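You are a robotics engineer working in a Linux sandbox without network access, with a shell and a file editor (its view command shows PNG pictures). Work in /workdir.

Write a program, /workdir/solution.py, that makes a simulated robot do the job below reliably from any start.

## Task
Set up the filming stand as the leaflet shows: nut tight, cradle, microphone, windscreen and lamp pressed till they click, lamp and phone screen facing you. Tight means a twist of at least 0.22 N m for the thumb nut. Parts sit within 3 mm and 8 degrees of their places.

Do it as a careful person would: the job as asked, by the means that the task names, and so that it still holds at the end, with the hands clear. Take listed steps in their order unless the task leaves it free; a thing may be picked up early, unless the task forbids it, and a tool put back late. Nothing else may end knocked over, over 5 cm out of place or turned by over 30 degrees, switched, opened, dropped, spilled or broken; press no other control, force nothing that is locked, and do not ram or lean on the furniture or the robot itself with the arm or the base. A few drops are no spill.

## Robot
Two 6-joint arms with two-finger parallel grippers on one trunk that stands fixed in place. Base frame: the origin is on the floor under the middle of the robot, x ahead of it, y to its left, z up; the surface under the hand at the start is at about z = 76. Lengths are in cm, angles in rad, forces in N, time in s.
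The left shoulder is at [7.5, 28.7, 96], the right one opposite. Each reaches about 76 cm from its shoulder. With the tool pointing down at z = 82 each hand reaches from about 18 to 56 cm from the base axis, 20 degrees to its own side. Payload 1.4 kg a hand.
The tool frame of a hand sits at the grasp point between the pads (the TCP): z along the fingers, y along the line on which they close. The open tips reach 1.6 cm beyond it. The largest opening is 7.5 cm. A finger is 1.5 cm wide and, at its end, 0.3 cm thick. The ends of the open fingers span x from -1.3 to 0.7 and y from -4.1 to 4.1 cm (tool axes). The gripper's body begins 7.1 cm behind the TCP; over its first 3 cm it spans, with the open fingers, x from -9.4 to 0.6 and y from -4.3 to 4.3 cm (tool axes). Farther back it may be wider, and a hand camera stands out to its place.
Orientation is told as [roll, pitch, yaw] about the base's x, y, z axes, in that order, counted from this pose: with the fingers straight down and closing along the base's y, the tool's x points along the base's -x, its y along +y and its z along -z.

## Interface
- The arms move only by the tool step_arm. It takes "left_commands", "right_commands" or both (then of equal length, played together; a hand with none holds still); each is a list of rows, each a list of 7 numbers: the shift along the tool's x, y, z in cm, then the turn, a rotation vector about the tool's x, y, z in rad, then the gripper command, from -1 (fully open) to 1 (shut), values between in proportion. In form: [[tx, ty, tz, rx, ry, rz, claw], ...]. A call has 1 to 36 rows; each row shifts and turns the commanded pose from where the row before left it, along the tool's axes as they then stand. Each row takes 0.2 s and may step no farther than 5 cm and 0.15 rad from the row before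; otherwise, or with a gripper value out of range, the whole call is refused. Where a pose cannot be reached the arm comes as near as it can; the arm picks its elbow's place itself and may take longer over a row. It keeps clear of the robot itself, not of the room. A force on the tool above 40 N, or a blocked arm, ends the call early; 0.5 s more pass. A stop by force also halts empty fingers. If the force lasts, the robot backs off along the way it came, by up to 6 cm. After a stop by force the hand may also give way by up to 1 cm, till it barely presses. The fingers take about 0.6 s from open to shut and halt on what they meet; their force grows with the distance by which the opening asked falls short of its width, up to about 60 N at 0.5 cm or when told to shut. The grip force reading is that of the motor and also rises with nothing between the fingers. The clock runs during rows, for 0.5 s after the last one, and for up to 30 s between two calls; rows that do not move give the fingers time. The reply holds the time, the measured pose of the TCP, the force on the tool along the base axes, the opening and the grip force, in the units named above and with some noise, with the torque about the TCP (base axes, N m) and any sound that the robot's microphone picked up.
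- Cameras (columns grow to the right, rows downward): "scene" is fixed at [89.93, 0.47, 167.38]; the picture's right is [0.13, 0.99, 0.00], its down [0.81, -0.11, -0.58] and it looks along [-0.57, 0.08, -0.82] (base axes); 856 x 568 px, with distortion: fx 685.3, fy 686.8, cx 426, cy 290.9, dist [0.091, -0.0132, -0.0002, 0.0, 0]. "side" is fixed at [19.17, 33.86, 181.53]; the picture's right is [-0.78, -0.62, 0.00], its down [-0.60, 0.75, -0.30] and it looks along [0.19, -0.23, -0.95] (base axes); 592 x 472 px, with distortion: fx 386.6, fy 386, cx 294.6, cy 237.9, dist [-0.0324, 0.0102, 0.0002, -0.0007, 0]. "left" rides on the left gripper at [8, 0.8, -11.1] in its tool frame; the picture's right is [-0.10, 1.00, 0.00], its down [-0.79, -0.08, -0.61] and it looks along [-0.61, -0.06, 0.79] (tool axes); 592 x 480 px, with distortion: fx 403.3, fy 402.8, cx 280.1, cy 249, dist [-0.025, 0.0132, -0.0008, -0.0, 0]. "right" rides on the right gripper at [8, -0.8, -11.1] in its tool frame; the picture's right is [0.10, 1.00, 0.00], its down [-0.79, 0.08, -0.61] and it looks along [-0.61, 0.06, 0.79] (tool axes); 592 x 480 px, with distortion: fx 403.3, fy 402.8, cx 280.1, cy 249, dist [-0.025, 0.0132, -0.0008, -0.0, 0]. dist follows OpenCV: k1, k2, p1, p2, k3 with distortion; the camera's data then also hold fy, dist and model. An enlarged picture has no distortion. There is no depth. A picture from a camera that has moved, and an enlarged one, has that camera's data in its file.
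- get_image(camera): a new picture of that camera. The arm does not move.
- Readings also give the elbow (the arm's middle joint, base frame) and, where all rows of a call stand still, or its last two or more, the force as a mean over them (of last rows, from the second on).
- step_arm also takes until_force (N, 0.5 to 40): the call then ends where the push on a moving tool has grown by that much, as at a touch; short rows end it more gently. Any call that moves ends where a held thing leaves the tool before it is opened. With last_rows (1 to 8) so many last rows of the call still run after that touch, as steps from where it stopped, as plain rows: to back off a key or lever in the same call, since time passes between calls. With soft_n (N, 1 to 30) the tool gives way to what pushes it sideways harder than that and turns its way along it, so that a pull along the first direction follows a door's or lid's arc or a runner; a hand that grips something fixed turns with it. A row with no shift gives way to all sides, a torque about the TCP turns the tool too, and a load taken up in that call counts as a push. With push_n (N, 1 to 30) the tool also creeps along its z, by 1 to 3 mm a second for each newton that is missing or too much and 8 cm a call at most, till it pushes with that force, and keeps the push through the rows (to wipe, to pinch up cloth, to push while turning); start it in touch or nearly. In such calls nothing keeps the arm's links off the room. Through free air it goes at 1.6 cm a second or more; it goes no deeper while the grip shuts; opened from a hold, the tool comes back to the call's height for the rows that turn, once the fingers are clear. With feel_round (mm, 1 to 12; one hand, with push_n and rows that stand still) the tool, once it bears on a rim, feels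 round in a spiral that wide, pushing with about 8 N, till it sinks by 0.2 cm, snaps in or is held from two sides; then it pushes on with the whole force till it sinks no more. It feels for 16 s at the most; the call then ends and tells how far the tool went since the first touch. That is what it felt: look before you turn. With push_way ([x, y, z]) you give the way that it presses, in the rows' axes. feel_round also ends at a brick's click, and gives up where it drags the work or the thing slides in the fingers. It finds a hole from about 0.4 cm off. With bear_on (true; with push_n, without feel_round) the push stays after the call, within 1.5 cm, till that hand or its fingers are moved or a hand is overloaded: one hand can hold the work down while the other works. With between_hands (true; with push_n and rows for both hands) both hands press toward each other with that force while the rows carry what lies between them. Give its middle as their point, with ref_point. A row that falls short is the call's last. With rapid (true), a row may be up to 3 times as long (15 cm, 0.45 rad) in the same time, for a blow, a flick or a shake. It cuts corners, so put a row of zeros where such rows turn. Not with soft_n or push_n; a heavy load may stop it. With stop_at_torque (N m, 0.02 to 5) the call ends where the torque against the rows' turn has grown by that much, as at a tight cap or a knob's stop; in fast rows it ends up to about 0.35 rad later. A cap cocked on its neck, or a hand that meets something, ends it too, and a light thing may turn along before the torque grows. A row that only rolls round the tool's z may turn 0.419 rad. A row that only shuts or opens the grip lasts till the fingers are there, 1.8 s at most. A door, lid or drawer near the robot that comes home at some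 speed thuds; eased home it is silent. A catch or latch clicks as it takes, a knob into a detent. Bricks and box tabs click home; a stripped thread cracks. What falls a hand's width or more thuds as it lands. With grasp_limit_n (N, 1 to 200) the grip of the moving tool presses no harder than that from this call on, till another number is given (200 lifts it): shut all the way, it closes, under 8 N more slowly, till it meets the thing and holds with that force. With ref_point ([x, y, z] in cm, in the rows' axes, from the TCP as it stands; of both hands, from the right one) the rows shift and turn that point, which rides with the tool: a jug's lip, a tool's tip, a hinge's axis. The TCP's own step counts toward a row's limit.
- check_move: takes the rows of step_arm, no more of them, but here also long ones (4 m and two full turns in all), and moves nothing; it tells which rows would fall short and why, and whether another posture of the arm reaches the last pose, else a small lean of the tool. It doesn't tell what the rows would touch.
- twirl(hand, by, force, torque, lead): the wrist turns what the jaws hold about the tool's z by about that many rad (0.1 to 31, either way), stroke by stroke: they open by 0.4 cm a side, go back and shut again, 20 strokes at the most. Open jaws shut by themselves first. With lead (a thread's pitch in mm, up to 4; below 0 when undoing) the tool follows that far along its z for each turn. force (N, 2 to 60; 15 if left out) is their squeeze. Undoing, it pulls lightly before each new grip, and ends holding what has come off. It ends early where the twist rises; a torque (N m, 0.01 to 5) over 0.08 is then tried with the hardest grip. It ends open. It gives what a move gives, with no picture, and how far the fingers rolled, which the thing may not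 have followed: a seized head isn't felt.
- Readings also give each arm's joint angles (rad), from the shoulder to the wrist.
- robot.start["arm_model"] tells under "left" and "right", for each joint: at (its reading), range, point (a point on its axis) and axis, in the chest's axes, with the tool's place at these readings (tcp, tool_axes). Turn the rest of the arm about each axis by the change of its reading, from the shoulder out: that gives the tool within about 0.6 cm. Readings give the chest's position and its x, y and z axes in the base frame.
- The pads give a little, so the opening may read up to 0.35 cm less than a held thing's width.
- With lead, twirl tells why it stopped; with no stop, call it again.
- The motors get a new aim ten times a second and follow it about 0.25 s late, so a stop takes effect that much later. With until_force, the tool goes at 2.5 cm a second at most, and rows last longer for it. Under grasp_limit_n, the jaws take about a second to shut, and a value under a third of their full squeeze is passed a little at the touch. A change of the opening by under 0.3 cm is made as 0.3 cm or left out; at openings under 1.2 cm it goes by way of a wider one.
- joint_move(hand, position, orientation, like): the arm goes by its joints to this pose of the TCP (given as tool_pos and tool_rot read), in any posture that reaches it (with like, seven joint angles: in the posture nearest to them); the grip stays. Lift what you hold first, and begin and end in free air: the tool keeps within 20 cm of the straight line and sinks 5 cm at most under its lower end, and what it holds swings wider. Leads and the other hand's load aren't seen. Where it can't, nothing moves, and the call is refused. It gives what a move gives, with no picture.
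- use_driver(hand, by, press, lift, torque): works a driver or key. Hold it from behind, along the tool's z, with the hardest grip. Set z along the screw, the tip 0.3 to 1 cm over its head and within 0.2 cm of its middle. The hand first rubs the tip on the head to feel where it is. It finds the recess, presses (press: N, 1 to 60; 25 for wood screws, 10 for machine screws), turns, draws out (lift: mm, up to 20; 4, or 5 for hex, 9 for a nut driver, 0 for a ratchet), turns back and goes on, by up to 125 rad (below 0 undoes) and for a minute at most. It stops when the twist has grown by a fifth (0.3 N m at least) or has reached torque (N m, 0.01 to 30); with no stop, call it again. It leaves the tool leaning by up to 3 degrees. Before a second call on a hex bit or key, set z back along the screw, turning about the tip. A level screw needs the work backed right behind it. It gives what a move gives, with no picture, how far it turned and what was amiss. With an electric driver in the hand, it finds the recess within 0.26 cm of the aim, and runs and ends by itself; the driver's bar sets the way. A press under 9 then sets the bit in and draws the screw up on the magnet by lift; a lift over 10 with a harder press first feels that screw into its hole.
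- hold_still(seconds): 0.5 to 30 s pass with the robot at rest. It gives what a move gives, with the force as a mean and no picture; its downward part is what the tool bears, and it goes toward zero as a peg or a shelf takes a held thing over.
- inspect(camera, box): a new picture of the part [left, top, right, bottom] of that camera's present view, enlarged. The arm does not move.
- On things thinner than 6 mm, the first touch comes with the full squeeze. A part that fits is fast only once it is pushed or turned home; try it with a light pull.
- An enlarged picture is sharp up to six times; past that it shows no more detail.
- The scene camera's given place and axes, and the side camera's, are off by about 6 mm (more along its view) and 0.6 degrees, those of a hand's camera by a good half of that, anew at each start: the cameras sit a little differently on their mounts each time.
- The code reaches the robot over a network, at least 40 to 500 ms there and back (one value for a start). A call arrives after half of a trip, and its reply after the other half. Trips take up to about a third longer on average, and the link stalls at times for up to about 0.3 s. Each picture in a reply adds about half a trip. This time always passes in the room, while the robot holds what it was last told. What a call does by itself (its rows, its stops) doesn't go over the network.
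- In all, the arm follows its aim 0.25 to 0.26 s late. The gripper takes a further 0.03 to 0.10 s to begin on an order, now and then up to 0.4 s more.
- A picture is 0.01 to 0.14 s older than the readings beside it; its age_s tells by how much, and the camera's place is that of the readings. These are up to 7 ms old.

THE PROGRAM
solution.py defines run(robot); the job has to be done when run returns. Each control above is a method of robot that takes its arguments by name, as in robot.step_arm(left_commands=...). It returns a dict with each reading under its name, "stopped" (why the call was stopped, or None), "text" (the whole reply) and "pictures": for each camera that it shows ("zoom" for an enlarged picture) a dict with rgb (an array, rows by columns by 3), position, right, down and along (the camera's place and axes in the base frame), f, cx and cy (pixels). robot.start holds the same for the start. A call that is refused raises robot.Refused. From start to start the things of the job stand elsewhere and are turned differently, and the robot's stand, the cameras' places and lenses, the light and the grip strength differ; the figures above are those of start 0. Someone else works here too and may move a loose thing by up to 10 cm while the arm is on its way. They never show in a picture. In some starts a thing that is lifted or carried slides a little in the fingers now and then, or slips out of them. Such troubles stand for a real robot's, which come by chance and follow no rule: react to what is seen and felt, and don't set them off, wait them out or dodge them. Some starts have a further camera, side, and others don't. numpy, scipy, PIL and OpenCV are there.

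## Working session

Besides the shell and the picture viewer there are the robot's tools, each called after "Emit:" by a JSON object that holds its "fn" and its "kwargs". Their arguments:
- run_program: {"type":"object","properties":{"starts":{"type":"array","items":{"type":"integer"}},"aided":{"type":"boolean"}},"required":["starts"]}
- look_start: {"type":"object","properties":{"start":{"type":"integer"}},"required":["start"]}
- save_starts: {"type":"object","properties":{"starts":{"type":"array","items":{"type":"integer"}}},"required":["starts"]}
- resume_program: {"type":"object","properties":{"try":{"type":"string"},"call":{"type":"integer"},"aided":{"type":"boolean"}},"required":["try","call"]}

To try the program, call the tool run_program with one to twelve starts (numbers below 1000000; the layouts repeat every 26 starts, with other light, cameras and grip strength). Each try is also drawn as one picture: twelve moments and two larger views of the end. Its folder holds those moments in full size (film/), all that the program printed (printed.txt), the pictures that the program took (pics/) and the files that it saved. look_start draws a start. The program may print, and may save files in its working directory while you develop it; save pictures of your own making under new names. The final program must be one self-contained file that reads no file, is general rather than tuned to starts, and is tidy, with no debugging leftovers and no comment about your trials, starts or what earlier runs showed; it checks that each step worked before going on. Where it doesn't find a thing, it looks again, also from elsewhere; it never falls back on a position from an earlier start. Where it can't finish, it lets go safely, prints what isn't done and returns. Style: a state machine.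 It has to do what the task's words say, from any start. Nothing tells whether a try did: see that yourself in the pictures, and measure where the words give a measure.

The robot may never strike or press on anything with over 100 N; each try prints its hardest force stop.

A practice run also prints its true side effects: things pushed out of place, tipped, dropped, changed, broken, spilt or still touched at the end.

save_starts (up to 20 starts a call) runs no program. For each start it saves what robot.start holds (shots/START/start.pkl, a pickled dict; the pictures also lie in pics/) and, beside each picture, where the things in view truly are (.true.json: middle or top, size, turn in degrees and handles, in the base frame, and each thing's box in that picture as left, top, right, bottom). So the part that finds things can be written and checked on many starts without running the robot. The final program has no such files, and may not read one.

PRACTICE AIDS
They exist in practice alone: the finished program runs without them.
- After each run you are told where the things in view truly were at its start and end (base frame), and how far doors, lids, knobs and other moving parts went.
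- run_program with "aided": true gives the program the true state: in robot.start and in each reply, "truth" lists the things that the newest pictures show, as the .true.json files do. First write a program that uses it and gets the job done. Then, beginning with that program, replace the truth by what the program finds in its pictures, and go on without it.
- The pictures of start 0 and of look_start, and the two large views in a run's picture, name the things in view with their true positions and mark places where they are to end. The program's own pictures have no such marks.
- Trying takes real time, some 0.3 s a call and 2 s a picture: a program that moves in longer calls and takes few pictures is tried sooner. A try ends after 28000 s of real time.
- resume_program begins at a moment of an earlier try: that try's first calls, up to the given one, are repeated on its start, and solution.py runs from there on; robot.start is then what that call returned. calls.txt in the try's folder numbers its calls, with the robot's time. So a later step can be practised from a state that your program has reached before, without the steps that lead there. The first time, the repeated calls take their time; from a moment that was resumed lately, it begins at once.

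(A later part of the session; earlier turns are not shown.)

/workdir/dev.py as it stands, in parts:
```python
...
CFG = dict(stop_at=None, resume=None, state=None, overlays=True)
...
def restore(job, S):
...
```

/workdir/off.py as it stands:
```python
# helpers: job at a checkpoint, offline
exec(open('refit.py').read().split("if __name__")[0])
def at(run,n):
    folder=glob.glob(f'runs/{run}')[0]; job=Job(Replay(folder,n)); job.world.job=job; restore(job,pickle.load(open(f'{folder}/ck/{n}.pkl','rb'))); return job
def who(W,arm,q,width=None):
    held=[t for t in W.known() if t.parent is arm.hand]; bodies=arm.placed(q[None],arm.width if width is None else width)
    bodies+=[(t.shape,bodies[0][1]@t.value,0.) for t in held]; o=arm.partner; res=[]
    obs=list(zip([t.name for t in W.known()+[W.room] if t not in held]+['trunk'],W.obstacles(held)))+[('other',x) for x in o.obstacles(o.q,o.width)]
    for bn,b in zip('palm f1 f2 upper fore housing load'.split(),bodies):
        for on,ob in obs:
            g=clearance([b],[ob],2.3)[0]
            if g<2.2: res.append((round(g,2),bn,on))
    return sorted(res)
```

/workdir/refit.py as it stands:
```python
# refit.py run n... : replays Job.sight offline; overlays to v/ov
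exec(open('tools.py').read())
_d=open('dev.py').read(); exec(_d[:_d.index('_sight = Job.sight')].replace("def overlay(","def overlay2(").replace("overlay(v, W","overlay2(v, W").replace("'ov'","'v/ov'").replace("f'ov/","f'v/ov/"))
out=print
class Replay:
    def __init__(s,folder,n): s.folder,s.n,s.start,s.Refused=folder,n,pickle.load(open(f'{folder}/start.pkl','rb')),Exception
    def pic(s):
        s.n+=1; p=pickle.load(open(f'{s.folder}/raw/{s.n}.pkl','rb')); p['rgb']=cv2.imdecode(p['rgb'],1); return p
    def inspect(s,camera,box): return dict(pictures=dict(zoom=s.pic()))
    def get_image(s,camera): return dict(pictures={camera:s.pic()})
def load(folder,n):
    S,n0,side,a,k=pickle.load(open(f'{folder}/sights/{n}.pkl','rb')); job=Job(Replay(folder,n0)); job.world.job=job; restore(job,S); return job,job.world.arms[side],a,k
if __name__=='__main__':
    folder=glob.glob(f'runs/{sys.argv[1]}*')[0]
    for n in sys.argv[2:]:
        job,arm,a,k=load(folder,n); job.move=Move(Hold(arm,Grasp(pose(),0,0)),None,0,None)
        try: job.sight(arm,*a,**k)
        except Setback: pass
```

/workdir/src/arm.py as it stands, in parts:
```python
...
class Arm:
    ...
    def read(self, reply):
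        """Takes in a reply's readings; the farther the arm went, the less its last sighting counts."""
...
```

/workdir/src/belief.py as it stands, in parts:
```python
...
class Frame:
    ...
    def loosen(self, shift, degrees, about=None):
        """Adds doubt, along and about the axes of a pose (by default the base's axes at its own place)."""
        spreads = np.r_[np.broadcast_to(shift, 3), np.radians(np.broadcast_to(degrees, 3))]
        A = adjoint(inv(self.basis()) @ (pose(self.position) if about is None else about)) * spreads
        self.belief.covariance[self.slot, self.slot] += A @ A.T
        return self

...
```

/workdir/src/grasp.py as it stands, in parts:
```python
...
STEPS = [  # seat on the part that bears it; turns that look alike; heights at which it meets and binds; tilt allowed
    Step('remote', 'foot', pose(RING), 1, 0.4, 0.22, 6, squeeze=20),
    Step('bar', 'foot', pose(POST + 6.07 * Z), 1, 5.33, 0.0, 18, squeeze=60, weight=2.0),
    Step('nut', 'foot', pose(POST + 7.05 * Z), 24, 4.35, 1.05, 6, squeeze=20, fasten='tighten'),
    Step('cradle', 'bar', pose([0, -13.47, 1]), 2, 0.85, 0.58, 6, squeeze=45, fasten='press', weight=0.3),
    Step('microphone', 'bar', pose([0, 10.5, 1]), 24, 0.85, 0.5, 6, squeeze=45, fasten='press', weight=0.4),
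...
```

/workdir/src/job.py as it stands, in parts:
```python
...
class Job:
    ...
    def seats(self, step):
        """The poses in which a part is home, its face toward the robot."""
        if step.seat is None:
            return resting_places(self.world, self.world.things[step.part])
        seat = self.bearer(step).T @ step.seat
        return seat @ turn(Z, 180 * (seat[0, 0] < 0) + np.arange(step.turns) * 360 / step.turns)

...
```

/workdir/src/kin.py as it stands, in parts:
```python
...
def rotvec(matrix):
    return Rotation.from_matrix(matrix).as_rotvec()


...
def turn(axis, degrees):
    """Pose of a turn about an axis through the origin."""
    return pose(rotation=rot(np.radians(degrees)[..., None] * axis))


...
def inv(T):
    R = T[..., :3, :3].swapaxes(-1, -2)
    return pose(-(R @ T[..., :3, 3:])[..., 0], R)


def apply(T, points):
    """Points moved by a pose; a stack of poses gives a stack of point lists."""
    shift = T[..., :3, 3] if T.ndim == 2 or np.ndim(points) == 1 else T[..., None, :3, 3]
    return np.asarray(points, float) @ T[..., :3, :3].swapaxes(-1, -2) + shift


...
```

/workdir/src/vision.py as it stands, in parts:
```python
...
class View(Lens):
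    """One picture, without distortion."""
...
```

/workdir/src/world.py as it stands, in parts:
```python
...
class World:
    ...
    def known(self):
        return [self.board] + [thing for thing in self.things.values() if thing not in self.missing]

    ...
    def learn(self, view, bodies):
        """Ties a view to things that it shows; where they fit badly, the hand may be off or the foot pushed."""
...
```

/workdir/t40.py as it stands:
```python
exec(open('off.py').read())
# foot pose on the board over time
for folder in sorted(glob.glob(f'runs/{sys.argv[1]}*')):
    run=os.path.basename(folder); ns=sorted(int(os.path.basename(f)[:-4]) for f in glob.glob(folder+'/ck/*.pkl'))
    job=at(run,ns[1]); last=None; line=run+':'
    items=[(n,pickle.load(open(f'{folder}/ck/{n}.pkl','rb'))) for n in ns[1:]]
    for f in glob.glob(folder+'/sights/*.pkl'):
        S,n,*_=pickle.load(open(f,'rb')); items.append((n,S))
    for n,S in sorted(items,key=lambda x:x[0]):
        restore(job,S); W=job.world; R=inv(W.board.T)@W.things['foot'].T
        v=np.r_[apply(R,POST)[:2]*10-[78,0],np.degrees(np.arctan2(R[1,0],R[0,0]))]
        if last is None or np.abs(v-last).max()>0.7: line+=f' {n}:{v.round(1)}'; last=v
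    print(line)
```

View /workdir/runs/063_start194/film.png

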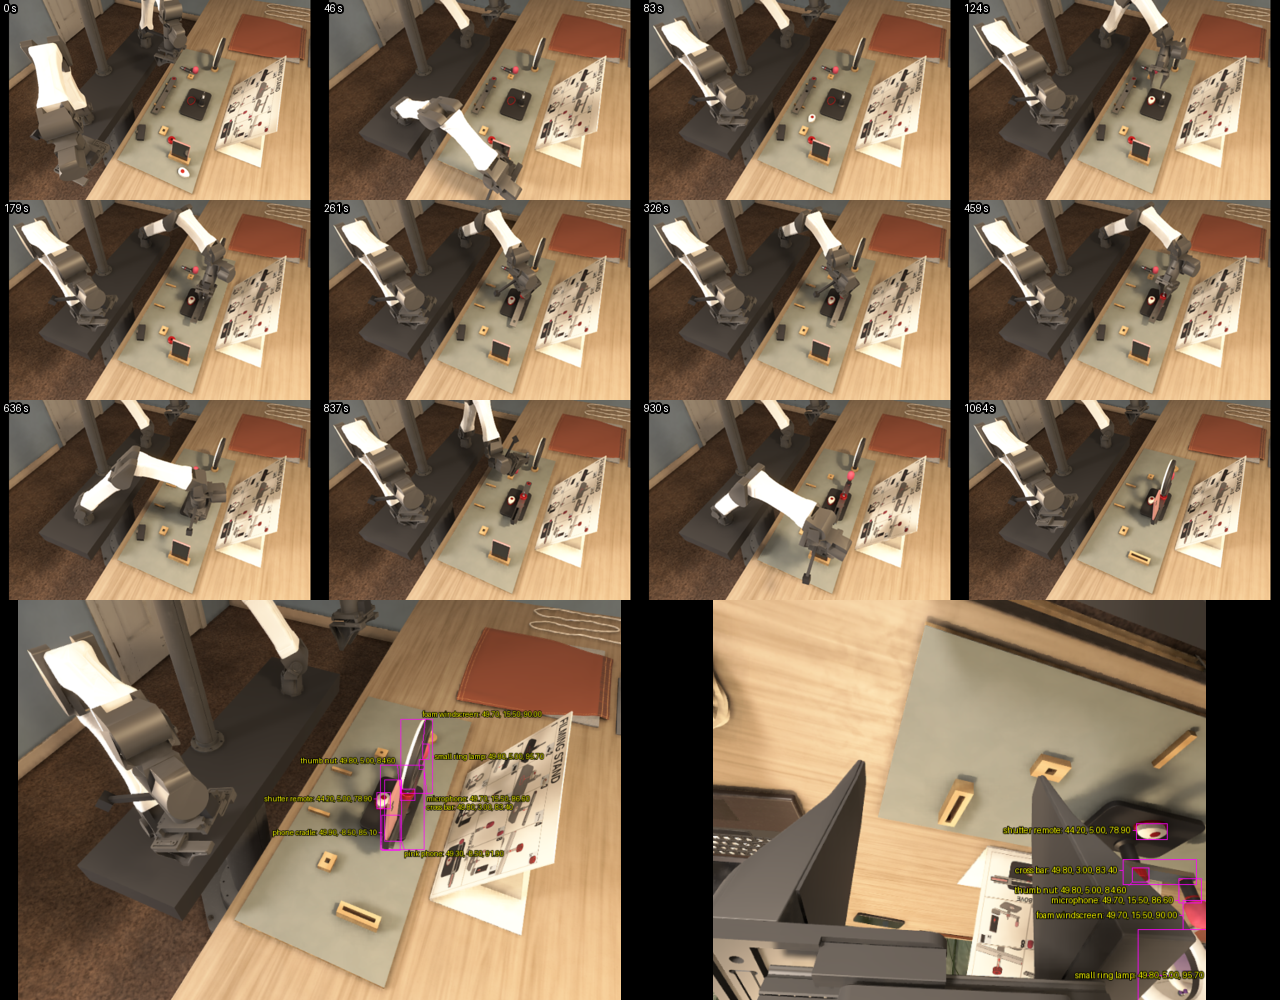

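```bash
cd /workdir && cat > t49.py <<'E'
exec(open('off.py').read())
import re
CFG['overlays']=False; out=lambda *a: None
for folder in sorted(sum((glob.glob(f'runs/{p}*') for p in sys.argv[1:]),[])):
    run=os.path.basename(folder); job=None; line=run[:3]+run[9:]+':'; L=open(f'{folder}/log.txt').read().split('\n'); g=''
    for i,l in enumerate(L):
        m=re.match(r'== (\d+) (\S+) (\w+)',l)
        if l.startswith('  route'): g=l.split()[1][:4]
        if m and (m[2],m[3]) in [('cradle','press'),('cradle','release'),('microphone','press'),('phone','release'),('-','check')]:
            if job is None: job=at(run,int(m[1]))
            else: restore(job,pickle.load(open(f'{folder}/ck/{m[1]}.pkl','rb')))
            W=job.world
            if m[3]=='check':
                n=max(int(f[:-4]) for f in os.listdir(f'{folder}/raw')); W.robot.n=n-len(W.fixed)
                c,p=W.things['cradle'],W.things['phone']; c.loosen(0.03,[1,3,2],c.T); p.loosen(0.03,[1,2,1],p.T)
                for name in W.fixed:
                    W.learn(View(W.robot.pic(),W.lenses[name].camera),W.known())
            S=job.seats(STEPS[3])[0]; T=W.things['cradle'].T; T=T@turn(Z,180*(T[0,0]<0)); R=np.degrees(rotvec((inv(S)@T)[:3,:3]))
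            line+=f' {m[2][:3]}.{m[3][:3]}{"("+g+")" if m[2]+m[3]=="cradlepress" else ""} {R[0]:+.1f},{R[1]:+.1f},{R[2]:+.1f} |'
            if m[3]=='check': line+=f' ph {(10*apply(inv(S)@W.things["phone"].T,[0,0,7.35])[:2]).round(1)}'
    print(line,flush=True)
E
python3 t49.py 058 062 063
```

```text
058152: cra.pre(L3.2) +0.0,+0.6,-0.4 | cra.rel +0.0,-1.1,+0.5 | mic.pre -0.1,-0.7,-0.5 | pho.rel -0.0,-0.7,-0.1 | -.che -0.2,-0.5,+0.6 | ph [-0.5  0.4]
058153: cra.pre(L3.2) +0.0,-0.8,-0.4 | cra.rel -0.1,-0.7,-0.3 | mic.pre -0.4,+0.1,-0.4 | pho.rel -0.3,+0.2,-0.1 | -.che -0.2,+0.2,+0.6 | ph [ 0.3 -0.4]
058158: cra.pre(L3.2) +0.7,-0.1,-0.4 | cra.rel +0.3,-0.6,-0.7 | mic.pre +0.6,-0.5,-1.0 | pho.rel +0.4,-0.5,-0.9 | -.che +0.1,-0.4,-1.3 | ph [0.5 0.1]
058161: cra.pre(L1.6) -0.3,+0.1,-0.1 | cra.rel -0.6,+0.3,-0.2 | mic.pre -0.4,+0.7,-0.2 | pho.rel -0.4,+0.6,-0.1 | -.che -0.4,+0.1,-0.1 | ph [1.1 1.1]
058162: cra.pre(L3.2) +0.8,-0.2,-0.5 | cra.rel +0.4,-0.9,-0.3 | mic.pre +0.3,-3.5,-2.2 | pho.rel +0.3,-3.2,-2.3 | -.che +0.0,-2.6,-1.0 | ph [-3.8 -0.1]
058163: cra.pre(L3.2) +0.9,-0.3,-0.3 | cra.rel +0.5,-0.3,-0.1 | mic.pre +0.6,-1.0,-0.4 | pho.rel +0.4,-0.9,-0.4 | -.che +0.3,-1.0,-0.1 | ph [-1.1  0.1]
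058164: cra.pre(L3.2) +0.3,-0.1,-0.1 | cra.rel -0.3,-0.6,-0.5 | mic.pre +0.6,-0.6,-0.7 |
058165: cra.pre(L3.2) +0.1,-0.3,+0.0 | cra.rel +0.0,-0.1,+0.5 | mic.pre +0.3,-0.9,-0.3 | pho.rel +0.1,-0.9,-0.3 | -.che +0.2,-1.1,+0.0 | ph [-1.  -1.2]
062175: cra.pre(R1.6) +0.0,+0.0,-0.0 | cra.rel +0.1,+0.2,+0.0 | mic.pre +0.1,+0.4,+0.0 | pho.rel -0.0,+0.4,-0.0 | -.che -0.1,+0.8,-0.7 | ph [ 0.7 -0.5]
062176: cra.pre(L3.2) -0.1,+0.3,-0.4 | cra.rel -0.4,+0.1,-0.4 | mic.pre +0.0,+0.3,-0.3 | pho.rel +0.0,+0.2,-0.5 | -.che +0.0,-0.3,-1.9 | ph [ 0.6 -0.7]
062177: cra.pre(L3.2) +0.1,+0.2,-0.0 | cra.rel -0.1,+0.1,-0.1 | mic.pre +0.3,-0.2,-0.3 | pho.rel -0.0,-0.1,-0.3 | -.che -0.0,+0.2,-0.8 | ph [0.6 0.5]
062178: cra.pre(L3.2) -0.2,-0.1,-0.4 | cra.rel -0.3,-0.4,-0.6 | mic.pre +0.1,-1.7,-1.3 | pho.rel +0.1,-1.4,-1.2 | -.che -0.1,-1.5,-0.9 | ph [-2.1  0.8]
062179: cra.pre(L3.2) +0.4,+0.6,-0.7 | cra.rel -0.0,-1.2,-0.6 | mic.pre -0.1,-0.4,-1.5 | pho.rel -0.0,-0.4,-1.5 | -.che -0.1,-0.2,-1.7 | ph [ 0.3 -1.3]
062180: cra.pre(L1.6) +0.1,-0.4,+0.0 | cra.rel -0.5,-0.3,+0.2 | mic.pre -0.1,-0.2,-0.0 | pho.rel -0.1,-0.3,-0.0 | -.che +0.0,-0.1,-0.4 | ph [-0.  -0.7]
062181: cra.pre(R1.6) -0.3,-0.0,+0.3 | cra.rel -0.2,-0.0,+0.3 | mic.pre +0.0,+0.2,+0.4 | pho.rel -0.1,+0.1,+0.4 | -.che -0.1,-0.3,+0.4 | ph [-0.1 -0.4]
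062182: cra.pre(L3.2) +0.5,+0.2,-0.3 | cra.rel +0.0,+0.3,-0.5 | mic.pre +0.2,+0.2,-0.6 | pho.rel +0.1,+0.4,-0.6 | -.che +0.0,+0.3,-0.8 | ph [0.6 0.1]
062183: cra.pre(L3.2) +0.4,+0.1,-0.1 | cra.rel +0.5,-0.5,-0.3 | mic.pre +0.1,-1.9,-1.5 | pho.rel +0.0,-1.7,-1.6 | -.che +0.9,-1.1,-1.2 | ph [-2.4 -1. ]
062184: cra.pre(L3.2) +0.6,+0.0,-0.2 | cra.rel -0.2,+0.2,+0.3 | mic.pre +0.7,-0.1,-0.3 | pho.rel +0.6,-0.1,-0.4 | -.che +0.4,-0.1,-0.6 | ph [-1.1 -0.4]
063185: cra.pre(L3.2) +0.2,-0.1,+0.1 | cra.rel +0.4,-0.2,+0.0 | mic.pre +0.6,-0.6,-0.6 | pho.rel +0.3,-0.6,-0.6 | -.che +0.3,-0.5,-0.9 | ph [ 0.8 -2. ]
063186: cra.pre(L3.2) +0.3,-0.2,-0.5 | cra.rel -0.2,-0.4,-0.2 | mic.pre -0.0,-0.2,-0.6 | pho.rel -0.1,-0.1,-0.5 | -.che -0.1,-0.7,-1.9 | ph [-1.2 -0.4]
063187: cra.pre(L1.6) +0.1,-0.3,+0.1 | cra.rel -0.0,-0.5,+0.1 | mic.pre +0.1,-0.2,-0.1 | pho.rel +0.1,-0.2,-0.1 | -.che +0.0,-0.1,-0.7 | ph [ 0.8 -0.5]
063188: cra.pre(L3.2) +0.0,-0.2,-0.6 | cra.rel -0.2,-0.4,-1.1 | mic.pre +0.1,-0.5,-1.3 | pho.rel +0.0,-0.4,-1.2 | -.che -0.2,-0.4,-0.6 | ph [-0.8 -0.8]
063189: cra.pre(L3.2) -0.1,-0.2,-0.3 | cra.rel -0.3,-0.3,-0.2 | mic.pre +0.1,-0.5,-0.4 | pho.rel -0.0,-0.4,-0.4 | -.che -0.5,-0.7,-0.4 | ph [-1.3  1.1]
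063190: cra.pre(L1.6) +0.3,+0.3,+0.3 | cra.rel -0.3,+0.0,+0.4 | mic.pre -0.2,+0.2,+0.4 | pho.rel +0.1,-0.0,+0.5 | -.che -0.1,+0.3,+0.6 | ph [ 1.2 -0.1]
063192: cra.pre(R3.2) +0.2,-0.0,-0.2 | cra.rel +0.2,-1.0,-0.0 | mic.pre +0.3,-0.5,-0.1 | pho.rel +0.1,-0.3,-0.1 | -.che -0.1,-0.4,-0.8 | ph [ 0.2 -0.2]
063193: cra.pre(L3.2) +0.1,-0.4,-0.3 | cra.rel +0.1,-0.3,-0.3 | mic.pre +0.2,-0.3,-0.5 | pho.rel -0.0,-0.4,-0.6 | pho.rel -0.0,-0.3,-1.0 | -.che +0.3,-0.6,-4.2 | ph [-0.6 -0.8]
063194: cra.pre(L3.2) +0.1,-2.1,+0.0 | cra.rel +0.1,-2.2,-0.1 | mic.pre +0.3,-1.9,-0.5 | pho.rel +0.3,-3.3,-0.7 | -.che -0.2,-3.6,-0.8 | ph [-6.2 -0.3]
063217: cra.pre(L3.2) +0.1,-0.1,-0.1 | cra.rel -0.1,-0.8,-0.2 | mic.pre -0.1,-0.1,-1.0 | pho.rel -0.0,-0.2,-0.9 | -.che -0.2,-0.2,-1.1 | ph [ 0.2 -0.9]
```

```bash
cd /workdir && sed -n '/ cradle seat/,/cradle press/p' runs/063_start194/log.txt | cut -c1-200; sed -n '/ phone seat/,/lamp plan/p' runs/063_start193/log.txt | cut -c1-200; python3 t40.py 063_start187 | cut -c1-1500
```

```text
== 393 cradle seat clock 760 real 1258 cpu 103 mem 366
  397 see cradle 0.76 v162 [left:0.68 scene:0.67] inhand [-2.   0.4 -0.4]mm [ 0.1  6.5 -0.3] toseat [-6.1 -3.5 40.3]mm [-0.1  6.1 -0.9] sd [0.36 0.38 0.35]
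  399 settle True in 2 err [ 0.1 -0.2 -0.1] 0.2deg margin 0.31
  402 see cradle 0.65 v162 [left:0.66 scene:0.68 side:0.66] inhand [ 0.1 -0.   0.1]mm [ 0.  -0.7 -0. ] toseat [-0.4 -0.4 10.4]mm [ 0.3 -0.4  0.2] sd [0.32 0.29 0.27]
  402 settle True in 0 err [-0.4 -0.4 -0.6] 0.6deg margin 0.31
    403 push rows 3 F [ 0.1 -0.1  1.3] M [ 0.06 -0.01 -0.04] w 3.13 off [-0.2 -0.3  7.9]
    404 push rows 20 F [ 0.4 -1.2  0.4] M [ 0.07 -0.01  0.05] w 3.13 off [-2.1  0.1  6.4]
    405 push rows 2 F [-2.   2.3  1.9] M [-0.05  0.04  0.04] w 3.13 off [-1.8  0.7  6.3]
  408 see cradle 0.69 v162 [left:0.70 scene:0.68 side:0.68] inhand [ 0.8 -0.2  0.3]mm [ 0.1 -2.1 -0. ] toseat [-1.   0.2  6.8]mm [ 0.1 -2.1  0. ] sd [0.28 0.3  0.28]
== 408 cradle press clock 786 real 1312 cpu 106 mem 366
== 571 phone seat clock 1298 real 2014 cpu 172 mem 546
  579 see phone 0.70 vinf [left:0.00 right:0.78 side:0.67] inhand [-0.5  0.4 -0.1]mm [-0.   0.2  0.9] toseat [-2.5 -0.5 51.5]mm [ 0.8 -0.1  0.8] sd [0.47 0.36 0.37]
  582 settle False in 3 err [ 0.6 -0.6  0. ] 0.4deg margin 0.31
  585 see phone 0.69 vinf [left:0.39 right:0.73 side:0.77] inhand [0.1 0.  0.4]mm [-0.   0.  -0.2] toseat [-0.5 -0.8 24.4]mm [-0.1  0.8  0.5] sd [0.48 0.36 0.36]
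  587 settle False in 2 err [-0.7  0.1 -2.5] 0.6deg margin 0.29
    588 push rows 7 F [-1.5  1.9  0.9] M [0.11 0.04 0.03] w 7.1 off [ 2.4 -3.7 24.1]
    589 push rows 20 F [ 1.3 -2.2 -0.4] M [-0.1  -0.05  0.01] w 7.1 off [-2.8  2.5 -0.5]
    590 push rows 2 F [-2.3  2.7  0. ] M [ 0.    0.08 -0.06] w 7.1 off [-2.1 -0.7 -1.1]
  591 see phone 0.89 vinf [left:0.51] inhand [1.4 0.1 0.5]mm [-0.  -1.  -0.4] toseat [ 1.1 -0.2  1.7]mm [ 0.3 -1.  -0. ] sd [0.62 0.55 0.51]
== 591 phone release clock 1345 real 2083 cpu 177 mem 546
    592 push rows 3 F [-0.7  1.4  0.6] M [ 0.08  0.01 -0.02] w 7.1 off [1.8 0.3 0.8]
  593 settle True in 0 err [ 0.  -0.1 -0.1] 0.2deg margin 0.25
  595 see phone 0.86 vinf [left:0.49] toseat [ 0.3 -0.1  0.5]mm [ 0.3  1.9 -0.1] sd [0.69 0.5  0.5 ]
  !! SETBACK it did not stay in its place
== 595 phone recover clock 1352 real 2097 cpu 178 mem 546
== 597 phone plan clock 1356 real 2099 cpu 178 mem 546
  route R7.2[-0.7  0.   7.3] [58.6 -9.3 91.5] h-1 l68 > [58.3 -9.3 91.4] h-1 l70 cost 2.6
== 597 phone pick clock 1356 real 2100 cpu 178 mem 546
  603 see phone 0.74 vinf [right:0.32 side:0.63] toseat [-2.6  1.2  0.3]mm [0.4 2.  1.6] sd [0.99 0.68 0.55]
  605 settle False in 2 err [1.4 0.7 2. ] 0.3deg margin 0.89
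  606 see phone 0.78 vinf [right:0.66] toseat [ 0.1 -0.3  0.5]mm [-0.2  0.9  1.4] sd [0.72 0.47 0.39]
  607 settle True in 1 err [0.3 0.1 0.1] 1.1deg margin 0.88
  609 settle False in 2 err [ 1.5 -0.8  1. ] 0.5deg margin 0.89
  610 see phone 0.77 vinf [right:0.69] toseat [4.1 1.4 0.2]mm [0.4 2.6 0.1] sd [0.71 0.54 0.38]
  611 settle True in 1 err [ 0.4 -0.3  1.3] 0.4deg margin 0.90
  612 grip right 0.0 40 -> 7.13 34.0
    613 push rows 3 F [-3.  -1.9 -1.2] M [ 0.02 -0.05  0.03] w 7.13 off [4.6 1.3 1.1]
== 613 phone straighten clock 1394 real 2144 cpu 181 mem 546
  614 see phone 0.66 vinf [right:0.63] inhand  toseat [ 0.9  0.4 -1.4]mm [0.1 3.5 4.9] sd [0.7  0.56 0.5 ]
  618 settle False in 4 err [1.  1.5 2.1] 0.4deg margin 0.77
== 618 phone release clock 1401 real 2161 cpu 181 mem 546
    619 push rows 3 F [ 0.6 -0.3 -1.7] M [ 0.   -0.16  0.11] w 7.13 off [-0.3  0.4  0.8]
  620 settle True in 0 err [-0.2 -0.8 -0.4] 0.2deg margin 0.77
  622 see phone 0.81 vinf [right:0.33] toseat [0.1 0.3 0.4]mm [ 0.4  1.2 -1.3] sd [0.83 0.63 0.48]
== 622 lamp plan clock 1406 real 2171 cpu 182 mem 546
063_start187: 6:[ 0.   0.1 -0.1] 471:[-1.7 -0.4  0.3]
```

```bash
cd /workdir && for p in cradle microphone windscreen lamp; do echo "$p"; for f in runs/05[568]*/log.txt runs/06[23]*/log.txt; do grep -B1 "== .* $p press" $f | grep -o "toseat \[[^]]*\]mm \[[^]]*\]" | sed 's/.*mm //' | tr -d '\n'; done | sed 's/  */ /g; s/\[ /[/g; s/ \]/]/g'; echo; done; sed -n '/== 4[3-7][0-9] /,/== 48[0-9]/p' runs/063_start187/log.txt | cut -c1-180 | head -60
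```

```text
cradle
[0.3 0. -0.2][0. 0. -0.][-0.3 -0.3 -0.4][-0.3 0.4 0.1][-0.3 -0.3 -0.4][0. 0.2 -0.2][0.3 -0.3 -0.3][-0.3 0.1 -0.4][0.1 -0.2 -0.][-0.1 -0.3 -0.1][0.1 -0. -0.1][0.3 -0. -0.4][0.1 -0.3 -0.1][0.1 0.1 -0.2][0.3 0.1 0.][0.5 -0.2 -0.3][0.7 0.1 -0.2][0.4 0.1 -0.1][0.1 -0.2 0.][0.1 -0.3 -0.2][0.1 -0.3 -0.1][0. 0.6 -0.4][0. -0.8 -0.4][0.7 -0.1 -0.4][-0.3 0.1 -0.1][0.8 -0.2 -0.5][0.9 -0.3 -0.3][0.3 -0.1 -0.1][0.1 -0.3 0.][0. 0. -0.][-0.1 0.3 -0.4][0.1 0.2 -0.][-0.2 -0.1 -0.4][0.4 0.6 -0.7][0.1 -0.4 0.][-0.3 -0. 0.3][0.5 0.2 -0.3][0.4 0.1 -0.1][0.6 0. -0.2][0.2 -0.1 0.1][0.3 -0.2 -0.5][0.1 -0.3 0.1][0. -0.2 -0.6][-0.1 -0.2 -0.3][-0.3 -0.3 0.3][0.2 -0. -0.2][0.1 -0.4 -0.3][0.1 -2.1 0.][0.1 -0.1 -0.1]
microphone
[-0.3 -0. -0.3][0.1 -0. -0.6][-0.1 -0.5 -0.1][-0.1 -0.7 0.1][0.3 -1.6 0.5][0.1 -0.2 0.4][-0.3 -0.2 -0.6][0.2 0.1 0.4][-0.3 -0.2 0.1][0.5 -0.5 -0.2][0.3 0.1 0.][0.4 0.3 -0.1][0.1 -0.1 -0.3][-0.4 -0.2 -0.8][-0.3 -0.3 0.][-0.7 -0.3 0.5][-0. -0.2 0.1][-0. -1. 0.3][0.2 -0.4 -0.8][0.1 -0.2 -0.8][-0.1 -0.3 0.1][0.1 -0.5 -0.1][0.4 -0.1 -0.1][0.1 -0.7 -0.1][-0.1 -0.3 -1.][0.1 -0.1 -0.6][-0.4 0.4 0.4][0.1 0.2 0.4][-0.4 -0.4 -1.2][0.2 -0.4 -0.2][0.1 0. -0.6][-0.3 -0.2 -0.4][-0.1 -0.7 -0.3][-0.1 -0.1 0.5][0.4 -0.3 1.4][-0.3 0.1 -0.1][-0.3 0.1 -0.9][0.3 -0.4 1.1][0.1 0.2 0.3][-0.1 -1.5 -0.3][-0.1 0.1 -0.8][0.1 -0.3 -0.3][0.2 -0.2 0.8][-0.2 -0.2 -0.2][-0.1 0.7 -0.2][-0.1 0. -0.3][0.3 0. -0.5][0.1 -0.3 -0.4]
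windscreen
[0. 0.5 0.3][-0.2 0.2 -0.2][-0. -0. 0.1][0.1 -0.5 0.1][0.4 -0.6 -0.5][0. 0.2 -0.6][-0.6 0.4 0.2][-0.1 0.9 -0.2][-0.4 0.3 -0.1][0.2 0.4 0.][0.6 -0. -0.3][-0.9 1.9 0.][0.4 -0.1 0.3][0.2 -0.6 -0.1][0.5 -1.2 -0.6][0.9 -0.7 -0.1][0.4 -0.3 0.3][0.3 0.3 0.4][0.5 0.3 -0.1][0.5 -0.2 0.][0.1 0. -0.9][0.9 -0.1 -0.2][0.3 0.1 -0.][0.2 -0.1 -0.1][-0.4 -0.6 0.4][-0.2 -0.1 -0.5][-1.4 -0.6 -0.4][0.2 0. -0.1][-0.8 -0.6 0.5][0.2 0.2 0.2][-0.5 0.3 0.2][-1.1 -0.1 0.][0.2 0.2 -0.5][0. 0.1 0.5][0.2 0.4 0.1][0.5 0.8 -0.5][0.3 -0.3 -0.][0. 0. 0.1][0.4 -0.2 -0.3][-0. 0.2 0.][-0.3 0.2 -0.1][0.2 0.2 -0.1][-0.4 0.2 -0.5][0.5 -0.4 -0.2][-0.5 0.5 -0.5][-0.2 0.2 -0.][-0.2 0.8 0.2][0.1 -0.3 -0.3][-0.3 0.5 0.6]
lamp
[-0.3 -0.2 0.3][0.1 0.1 0.1][1.1 -0.2 0.8][-0.3 0.1 0.][0.3 0.1 -0.][0.2 -0.3 0.1][-0.1 0.2 -0.4][-0.4 -0.1 0.1][0.2 0. 0.2][0.4 -0.5 -0.2][0.3 -0.1 -0.][-0. 0. 0.2][0.2 0.3 0.3][-0.5 -0.2 -0.1][0. -0. -0.][0.2 -0. 0.][0.5 0. 0.][-0.3 0.5 0.][0.5 -0.8 -0.5][0.1 0.1 -0.2][-0.2 -0. 0.4][-0.1 0.4 0.4][-0. 0.1 0.][-0.2 -0.2 0.3][0.1 -0.1 -0.1][0.3 0. -0.3][0.3 -0.1 0.2][0.4 -0.3 0.][0.1 -0.2 -0.7][-0.1 -0.2 -0.][0.2 -0.1 0.2][-0.2 0.3 0.3][-0.1 0.1 0.2][-0.1 -0.2 -0.2][0. -0.2 0.2][0.3 0. -0.1][-0.2 -0. 0.2][0.2 0.1 0.][0.2 -0.1 0.2][-0.2 -0. -0.1][0.2 0.1 -0.1][0.4 -0.7 0.4][-0.2 -0.2 -0.2][-0. -0.1 -0.3][0.4 0. 0.1][0.2 0. 0.][0.2 0.1 -0.1]
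== 437 phone release clock 876 real 1454 cpu 134 mem 368
    438 push rows 3 F [ 3.7 -0.4 -0.3] M [-0.05 -0.01 -0.02] w 0.78 off [-0.   0.  -0.8]
  439 settle True in 0 err [ 0.3  0.3 -0.1] 0.0deg margin 0.55
  441 see phone 0.76 vinf [left:0.64] toseat [-0.1  0.   0.3]mm [ 1.6  0.5 -0.2] sd [0.49 0.86 0.51]
== 441 lamp plan clock 883 real 1467 cpu 135 mem 368
  route L2.5[-1.1  3.7 17. ] [42.7 49.  94.8] h9 l84 > [ 43.6  19.  102.9] h9 l85 cost 4.9
== 441 lamp pick clock 883 real 1469 cpu 136 mem 368
  447 see lamp 0.63 [left:0.71 scene:0.60] togrip [ -7.7  20.7 -45.4]mm [ 0.4 -0.2 -0.3]
  449 settle False in 2 err [2.1 0.3 0.7] 0.6deg margin 0.21
  450 see lamp 0.71 [left:0.75] togrip [  0.3   0.2 -21.2]mm [-0.2 -0.5 -0.3]
  452 settle False in 2 err [-0.8 -1.  -2. ] 0.8deg margin 0.29
  453 see lamp 0.65 [left:0.69] togrip [ 0.1 -2.2 -0.3]mm [ 0.8  0.1 -0.3]
  456 settle True in 3 err [ 0.1 -1.1 -0.8] 0.8deg margin 0.29
  457 grip left 0.0 50 -> 2.26 51.3
    458 push rows 3 F [-1.2 -0.1  0.2] M [ 0.01  0.35 -0.08] w 2.26 off [ -7.4 300.8 -79.7]
  462 see lamp 0.62 [left:0.00 scene:0.08] inhand 
== 462 lamp plan clock 922 real 1515 cpu 139 mem 368
  route L2.5[-1.4  3.6 17.1] [ 42.7  49.5 101.3] h9 l87 > [ 43.3  18.9 103. ] h9 l81 cost 3.7
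== 462 lamp seat clock 922 real 1516 cpu 139 mem 368
  469 see lamp 0.64 [left:0.08 right:0.77 scene:0.66] inhand [-0.8  0.   0. ]mm [0.  0.3 0. ] toseat [ 3.1 -4.4 60.9]mm [-1.4 -1.6 -0.3] sd [0.3  0.42 0.25]
  471 settle True in 2 err [ 0.3 -0.1  0.6] 0.3deg margin 0.48
  474 see lamp 0.66 [left:0.65 right:0.76 scene:0.71] inhand [-0.3 -0.6  0. ]mm [-0.3  0.1 -0.1] toseat [ 0.9 -0.2 25.7]mm [-0.1 -0.3  0.1] sd [0.27 0.38 0.23]
  475 settle True in 1 err [ 0.1  0.7 -0.5] 0.3deg margin 0.48
    476 push rows 7 F [ 1.7 -0.8 -0.7] M [ 0.16 -0.14  0.03] w 2.26 off [ 0.   0.8 11. ]
    477 push rows 20 F [ 3.3 -1.1 -2.6] M [ 0.12 -0.51  0.11] w 2.26 off [-1.6  0.9  7.1]
    478 push rows 2 F [ 1.5  0.7 -1.6] M [ 0.16 -0.17  0.01] w 2.26 off [-1.3 -0.2  6.9]
  481 see lamp 0.65 [left:0.69 right:0.77 scene:0.68] inhand [ 0.8 -0.1  0. ]mm [-0.  -0.3 -0.1] toseat [-0.4 -0.2  7. ]mm [-0.2 -0.  -0.1] sd [0.26 0.37 0.24]
== 481 lamp press clock 951 real 1568 cpu 144 mem 368
```

```bash
cd /workdir && ls && wc -l src/*.py && grep -n "def press" -A75 src/job.py
```

```text
__pycache__
armdata.pkl
bench.py
build.sh
cad.json
cad0.py
cadfit.py
camfix.pkl
cases.txt
clicks.py
dev.py
ed.py
exp.py
finger.npy
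lagfit.py
lags.py
lg.sh
mk.sh
mont.py
off.py
old
par.sh
pb.sh
pic.py
pics
refit.py
runs
shots
solution.py
src
src_bak10
src_bak11
src_bak12
src_bak13
src_bak14
src_bak15
src_bak5
src_bak6
src_bak7
src_bak8
src_bak9
start0
t1.py
t10.py
t11.py
t12.py
t13.py
t14.py
t15.py
t16.py
t17.py
t18.py
t19.py
t2.py
t20.py
t21.py
t22.py
t23.py
t24.py
t25.py
t26.py
t27.py
t28.py
t29.py
t3.py
t30.py
t31.py
t32.py
t33.py
t34.py
t35.py
t36.py
t37.py
t38.py
t39.py
t4.py
t40.py
t41.py
t42.py
t43.py
t44.py
t45.py
t46.py
t47.py
t48.py
t49.py
t5.py
t6.py
t7.py
t8.py
t9.py
tools.py
v
   194 src/arm.py
   108 src/belief.py
   118 src/grasp.py
    46 src/hand.py
    22 src/head.py
   621 src/job.py
   149 src/kin.py
    90 src/parts.py
   315 src/plan.py
   205 src/search.py
   173 src/shape.py
   263 src/vision.py
   197 src/world.py
  2501 total
462:    def press(self):
463-        """Pushes ever harder till a click is heard; no catch stays open under the full push."""
464-        thing, arm, sounds = self.thing, self.move.hold.arm, self.world.sounds
465-        home, newton = arm.joints_for(raised(arm.hand.T, -self.offset()[2])), arm.winding(-Z, thing.position)
466-        force, most, clicks = 3, min(FIRM, arm.MOST_WOUND / np.abs(newton).max()), sounds['click']
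467-        while sounds['click'] == clicks and not self.is_caught() and force < most and self.offset()[2] > -2.5:
468-            force = min(force + 3, most)
469-            if 1.6 * force > self.step.squeeze:
470-                arm.grip(0, 1.6 * force)
471-            arm.follow([home] * 3, np.outer(force - np.arange(3)[::-1], newton))
472-        arm.follow([home] * 6, np.outer(np.linspace(force, 1, 7)[1:], newton))
473-        if not self.has_clicked():
474-            self.sight(arm, HELD, 1, True)
475-            raise Setback('it did not click')
476-        if force == most:
477-            sounds['pop'] = 0
478-        return self.release
479-
480-    def tighten(self):
481-        """Runs the nut down with a grip so light that the fingers slip once it bears on the bar."""
482-        world, nut, bar, foot = self.world, self.thing, self.world.things['bar'], self.world.things['foot']
483-        if world.holder(nut):
484-            self.let_go(*self.move.hold, foot)
485-        hold, angles = widest_stroke(world, nut)
486-        (arm, grasp), turns = hold, turn(Z, np.linspace(angles[0], angles[-1], 2 + int(np.ptp(angles) / 7)))
487-        self.move, middle = Move(hold, nut.T, False, None), len(turns) // 2
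488-        stroke = lambda: pose(nut.position) @ turns @ grasp.T
489-        self.park(arm.partner)
490-        nut.put(foot, pose(nut.position) @ turns[middle])
491-        if not self.reach_for(arm, grasp):
492-            raise Setback('it is not on its thread')
493-        lead = PITCH * np.ptp(angles) / 360
494-
495-        def swing_back(to, height):
496-            """Turns the open hand back, raised so that no fingertip catches the bar."""
497-            poses = stroke()[to:max(angle_between(stroke(), arm.hand.T).argmin(), to) + 1][::-1]
498-            arm.follow(arm.joints_for(np.array([*raised(poses, 0.45), raised(poses[-1], height)])))
499-
500-        twist = 0.0
501-        for count in range(int(1.6 / lead)):
502-            if count and (count % 5 == 0 or self.offset()[2] < 0.12):
503-                bar.loosen(0.03, [3, 0.5, 1], foot.T @ STEPS[1].seat)
504-                self.sight(arm, [([0.03, 0.03, 0.15], 0.5)], 1)
505-            if self.offset()[2] < (0.15 if twist > 0.16 or count % 5 == 0 else 0.03):
506-                arm.settle(stroke()[middle], within=0.15, degrees=2, tries=3)
507-                if self.snug(arm, np.ptp(angles) / 2):
508-                    self.mount(STEPS[1], [0.3, 0.3, 1.5])
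509-                    return self.release
510-                arm.grip(grasp.width + 1.1)
511-            swing_back(0, 0.0)
512-            arm.grip(0, 9)
513-            arm.follow(arm.joints_for(raised(stroke(), -0.1)), 0)
514-            twist = arm.torque[2]
515-            nut.put(foot, raised(nut.T, -min(lead, max(self.offset()[2], 0))))
516-            arm.grip(grasp.width + 1.1)
517-            swing_back(middle, 0.45)
518-        raise Setback('it does not run down its thread')
519-
520-    def release(self):
521-        (arm, grasp), step = self.move.hold, self.step
522-        self.let_go(arm, grasp, self.bearer(step), 0.8)
523-        if self.is_caught() or step.fasten == 'tighten':
524-            self.fastened.add(self.thing)
525-        self.unsettle()
526-        self.mount(step, [0.5, 0.5, 2] if step.fasten else [step.sway / 2, 2, 2])
527-        self.sight(arm, [(0.05, 0.5)] + [(0.5, 10)] * (self.thing not in self.fastened), 1, True)
528-        if not self.is_done():
529-            raise Setback('it did not stay in its place')
530-        return self.square if step.fasten == 'tighten' else self.next_step()
531-
532-    def square(self):
533-        """Turns the bar within the play of its key till it runs along the foot; the nut is then tightened anew."""
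534-        world, bar = self.world, self.world.things['bar']
535-        for arm in world.arms.values():
536-            self.park(arm)
537-        if not self.squarings or abs(self.skew(world.lenses)) < 0.6:
```

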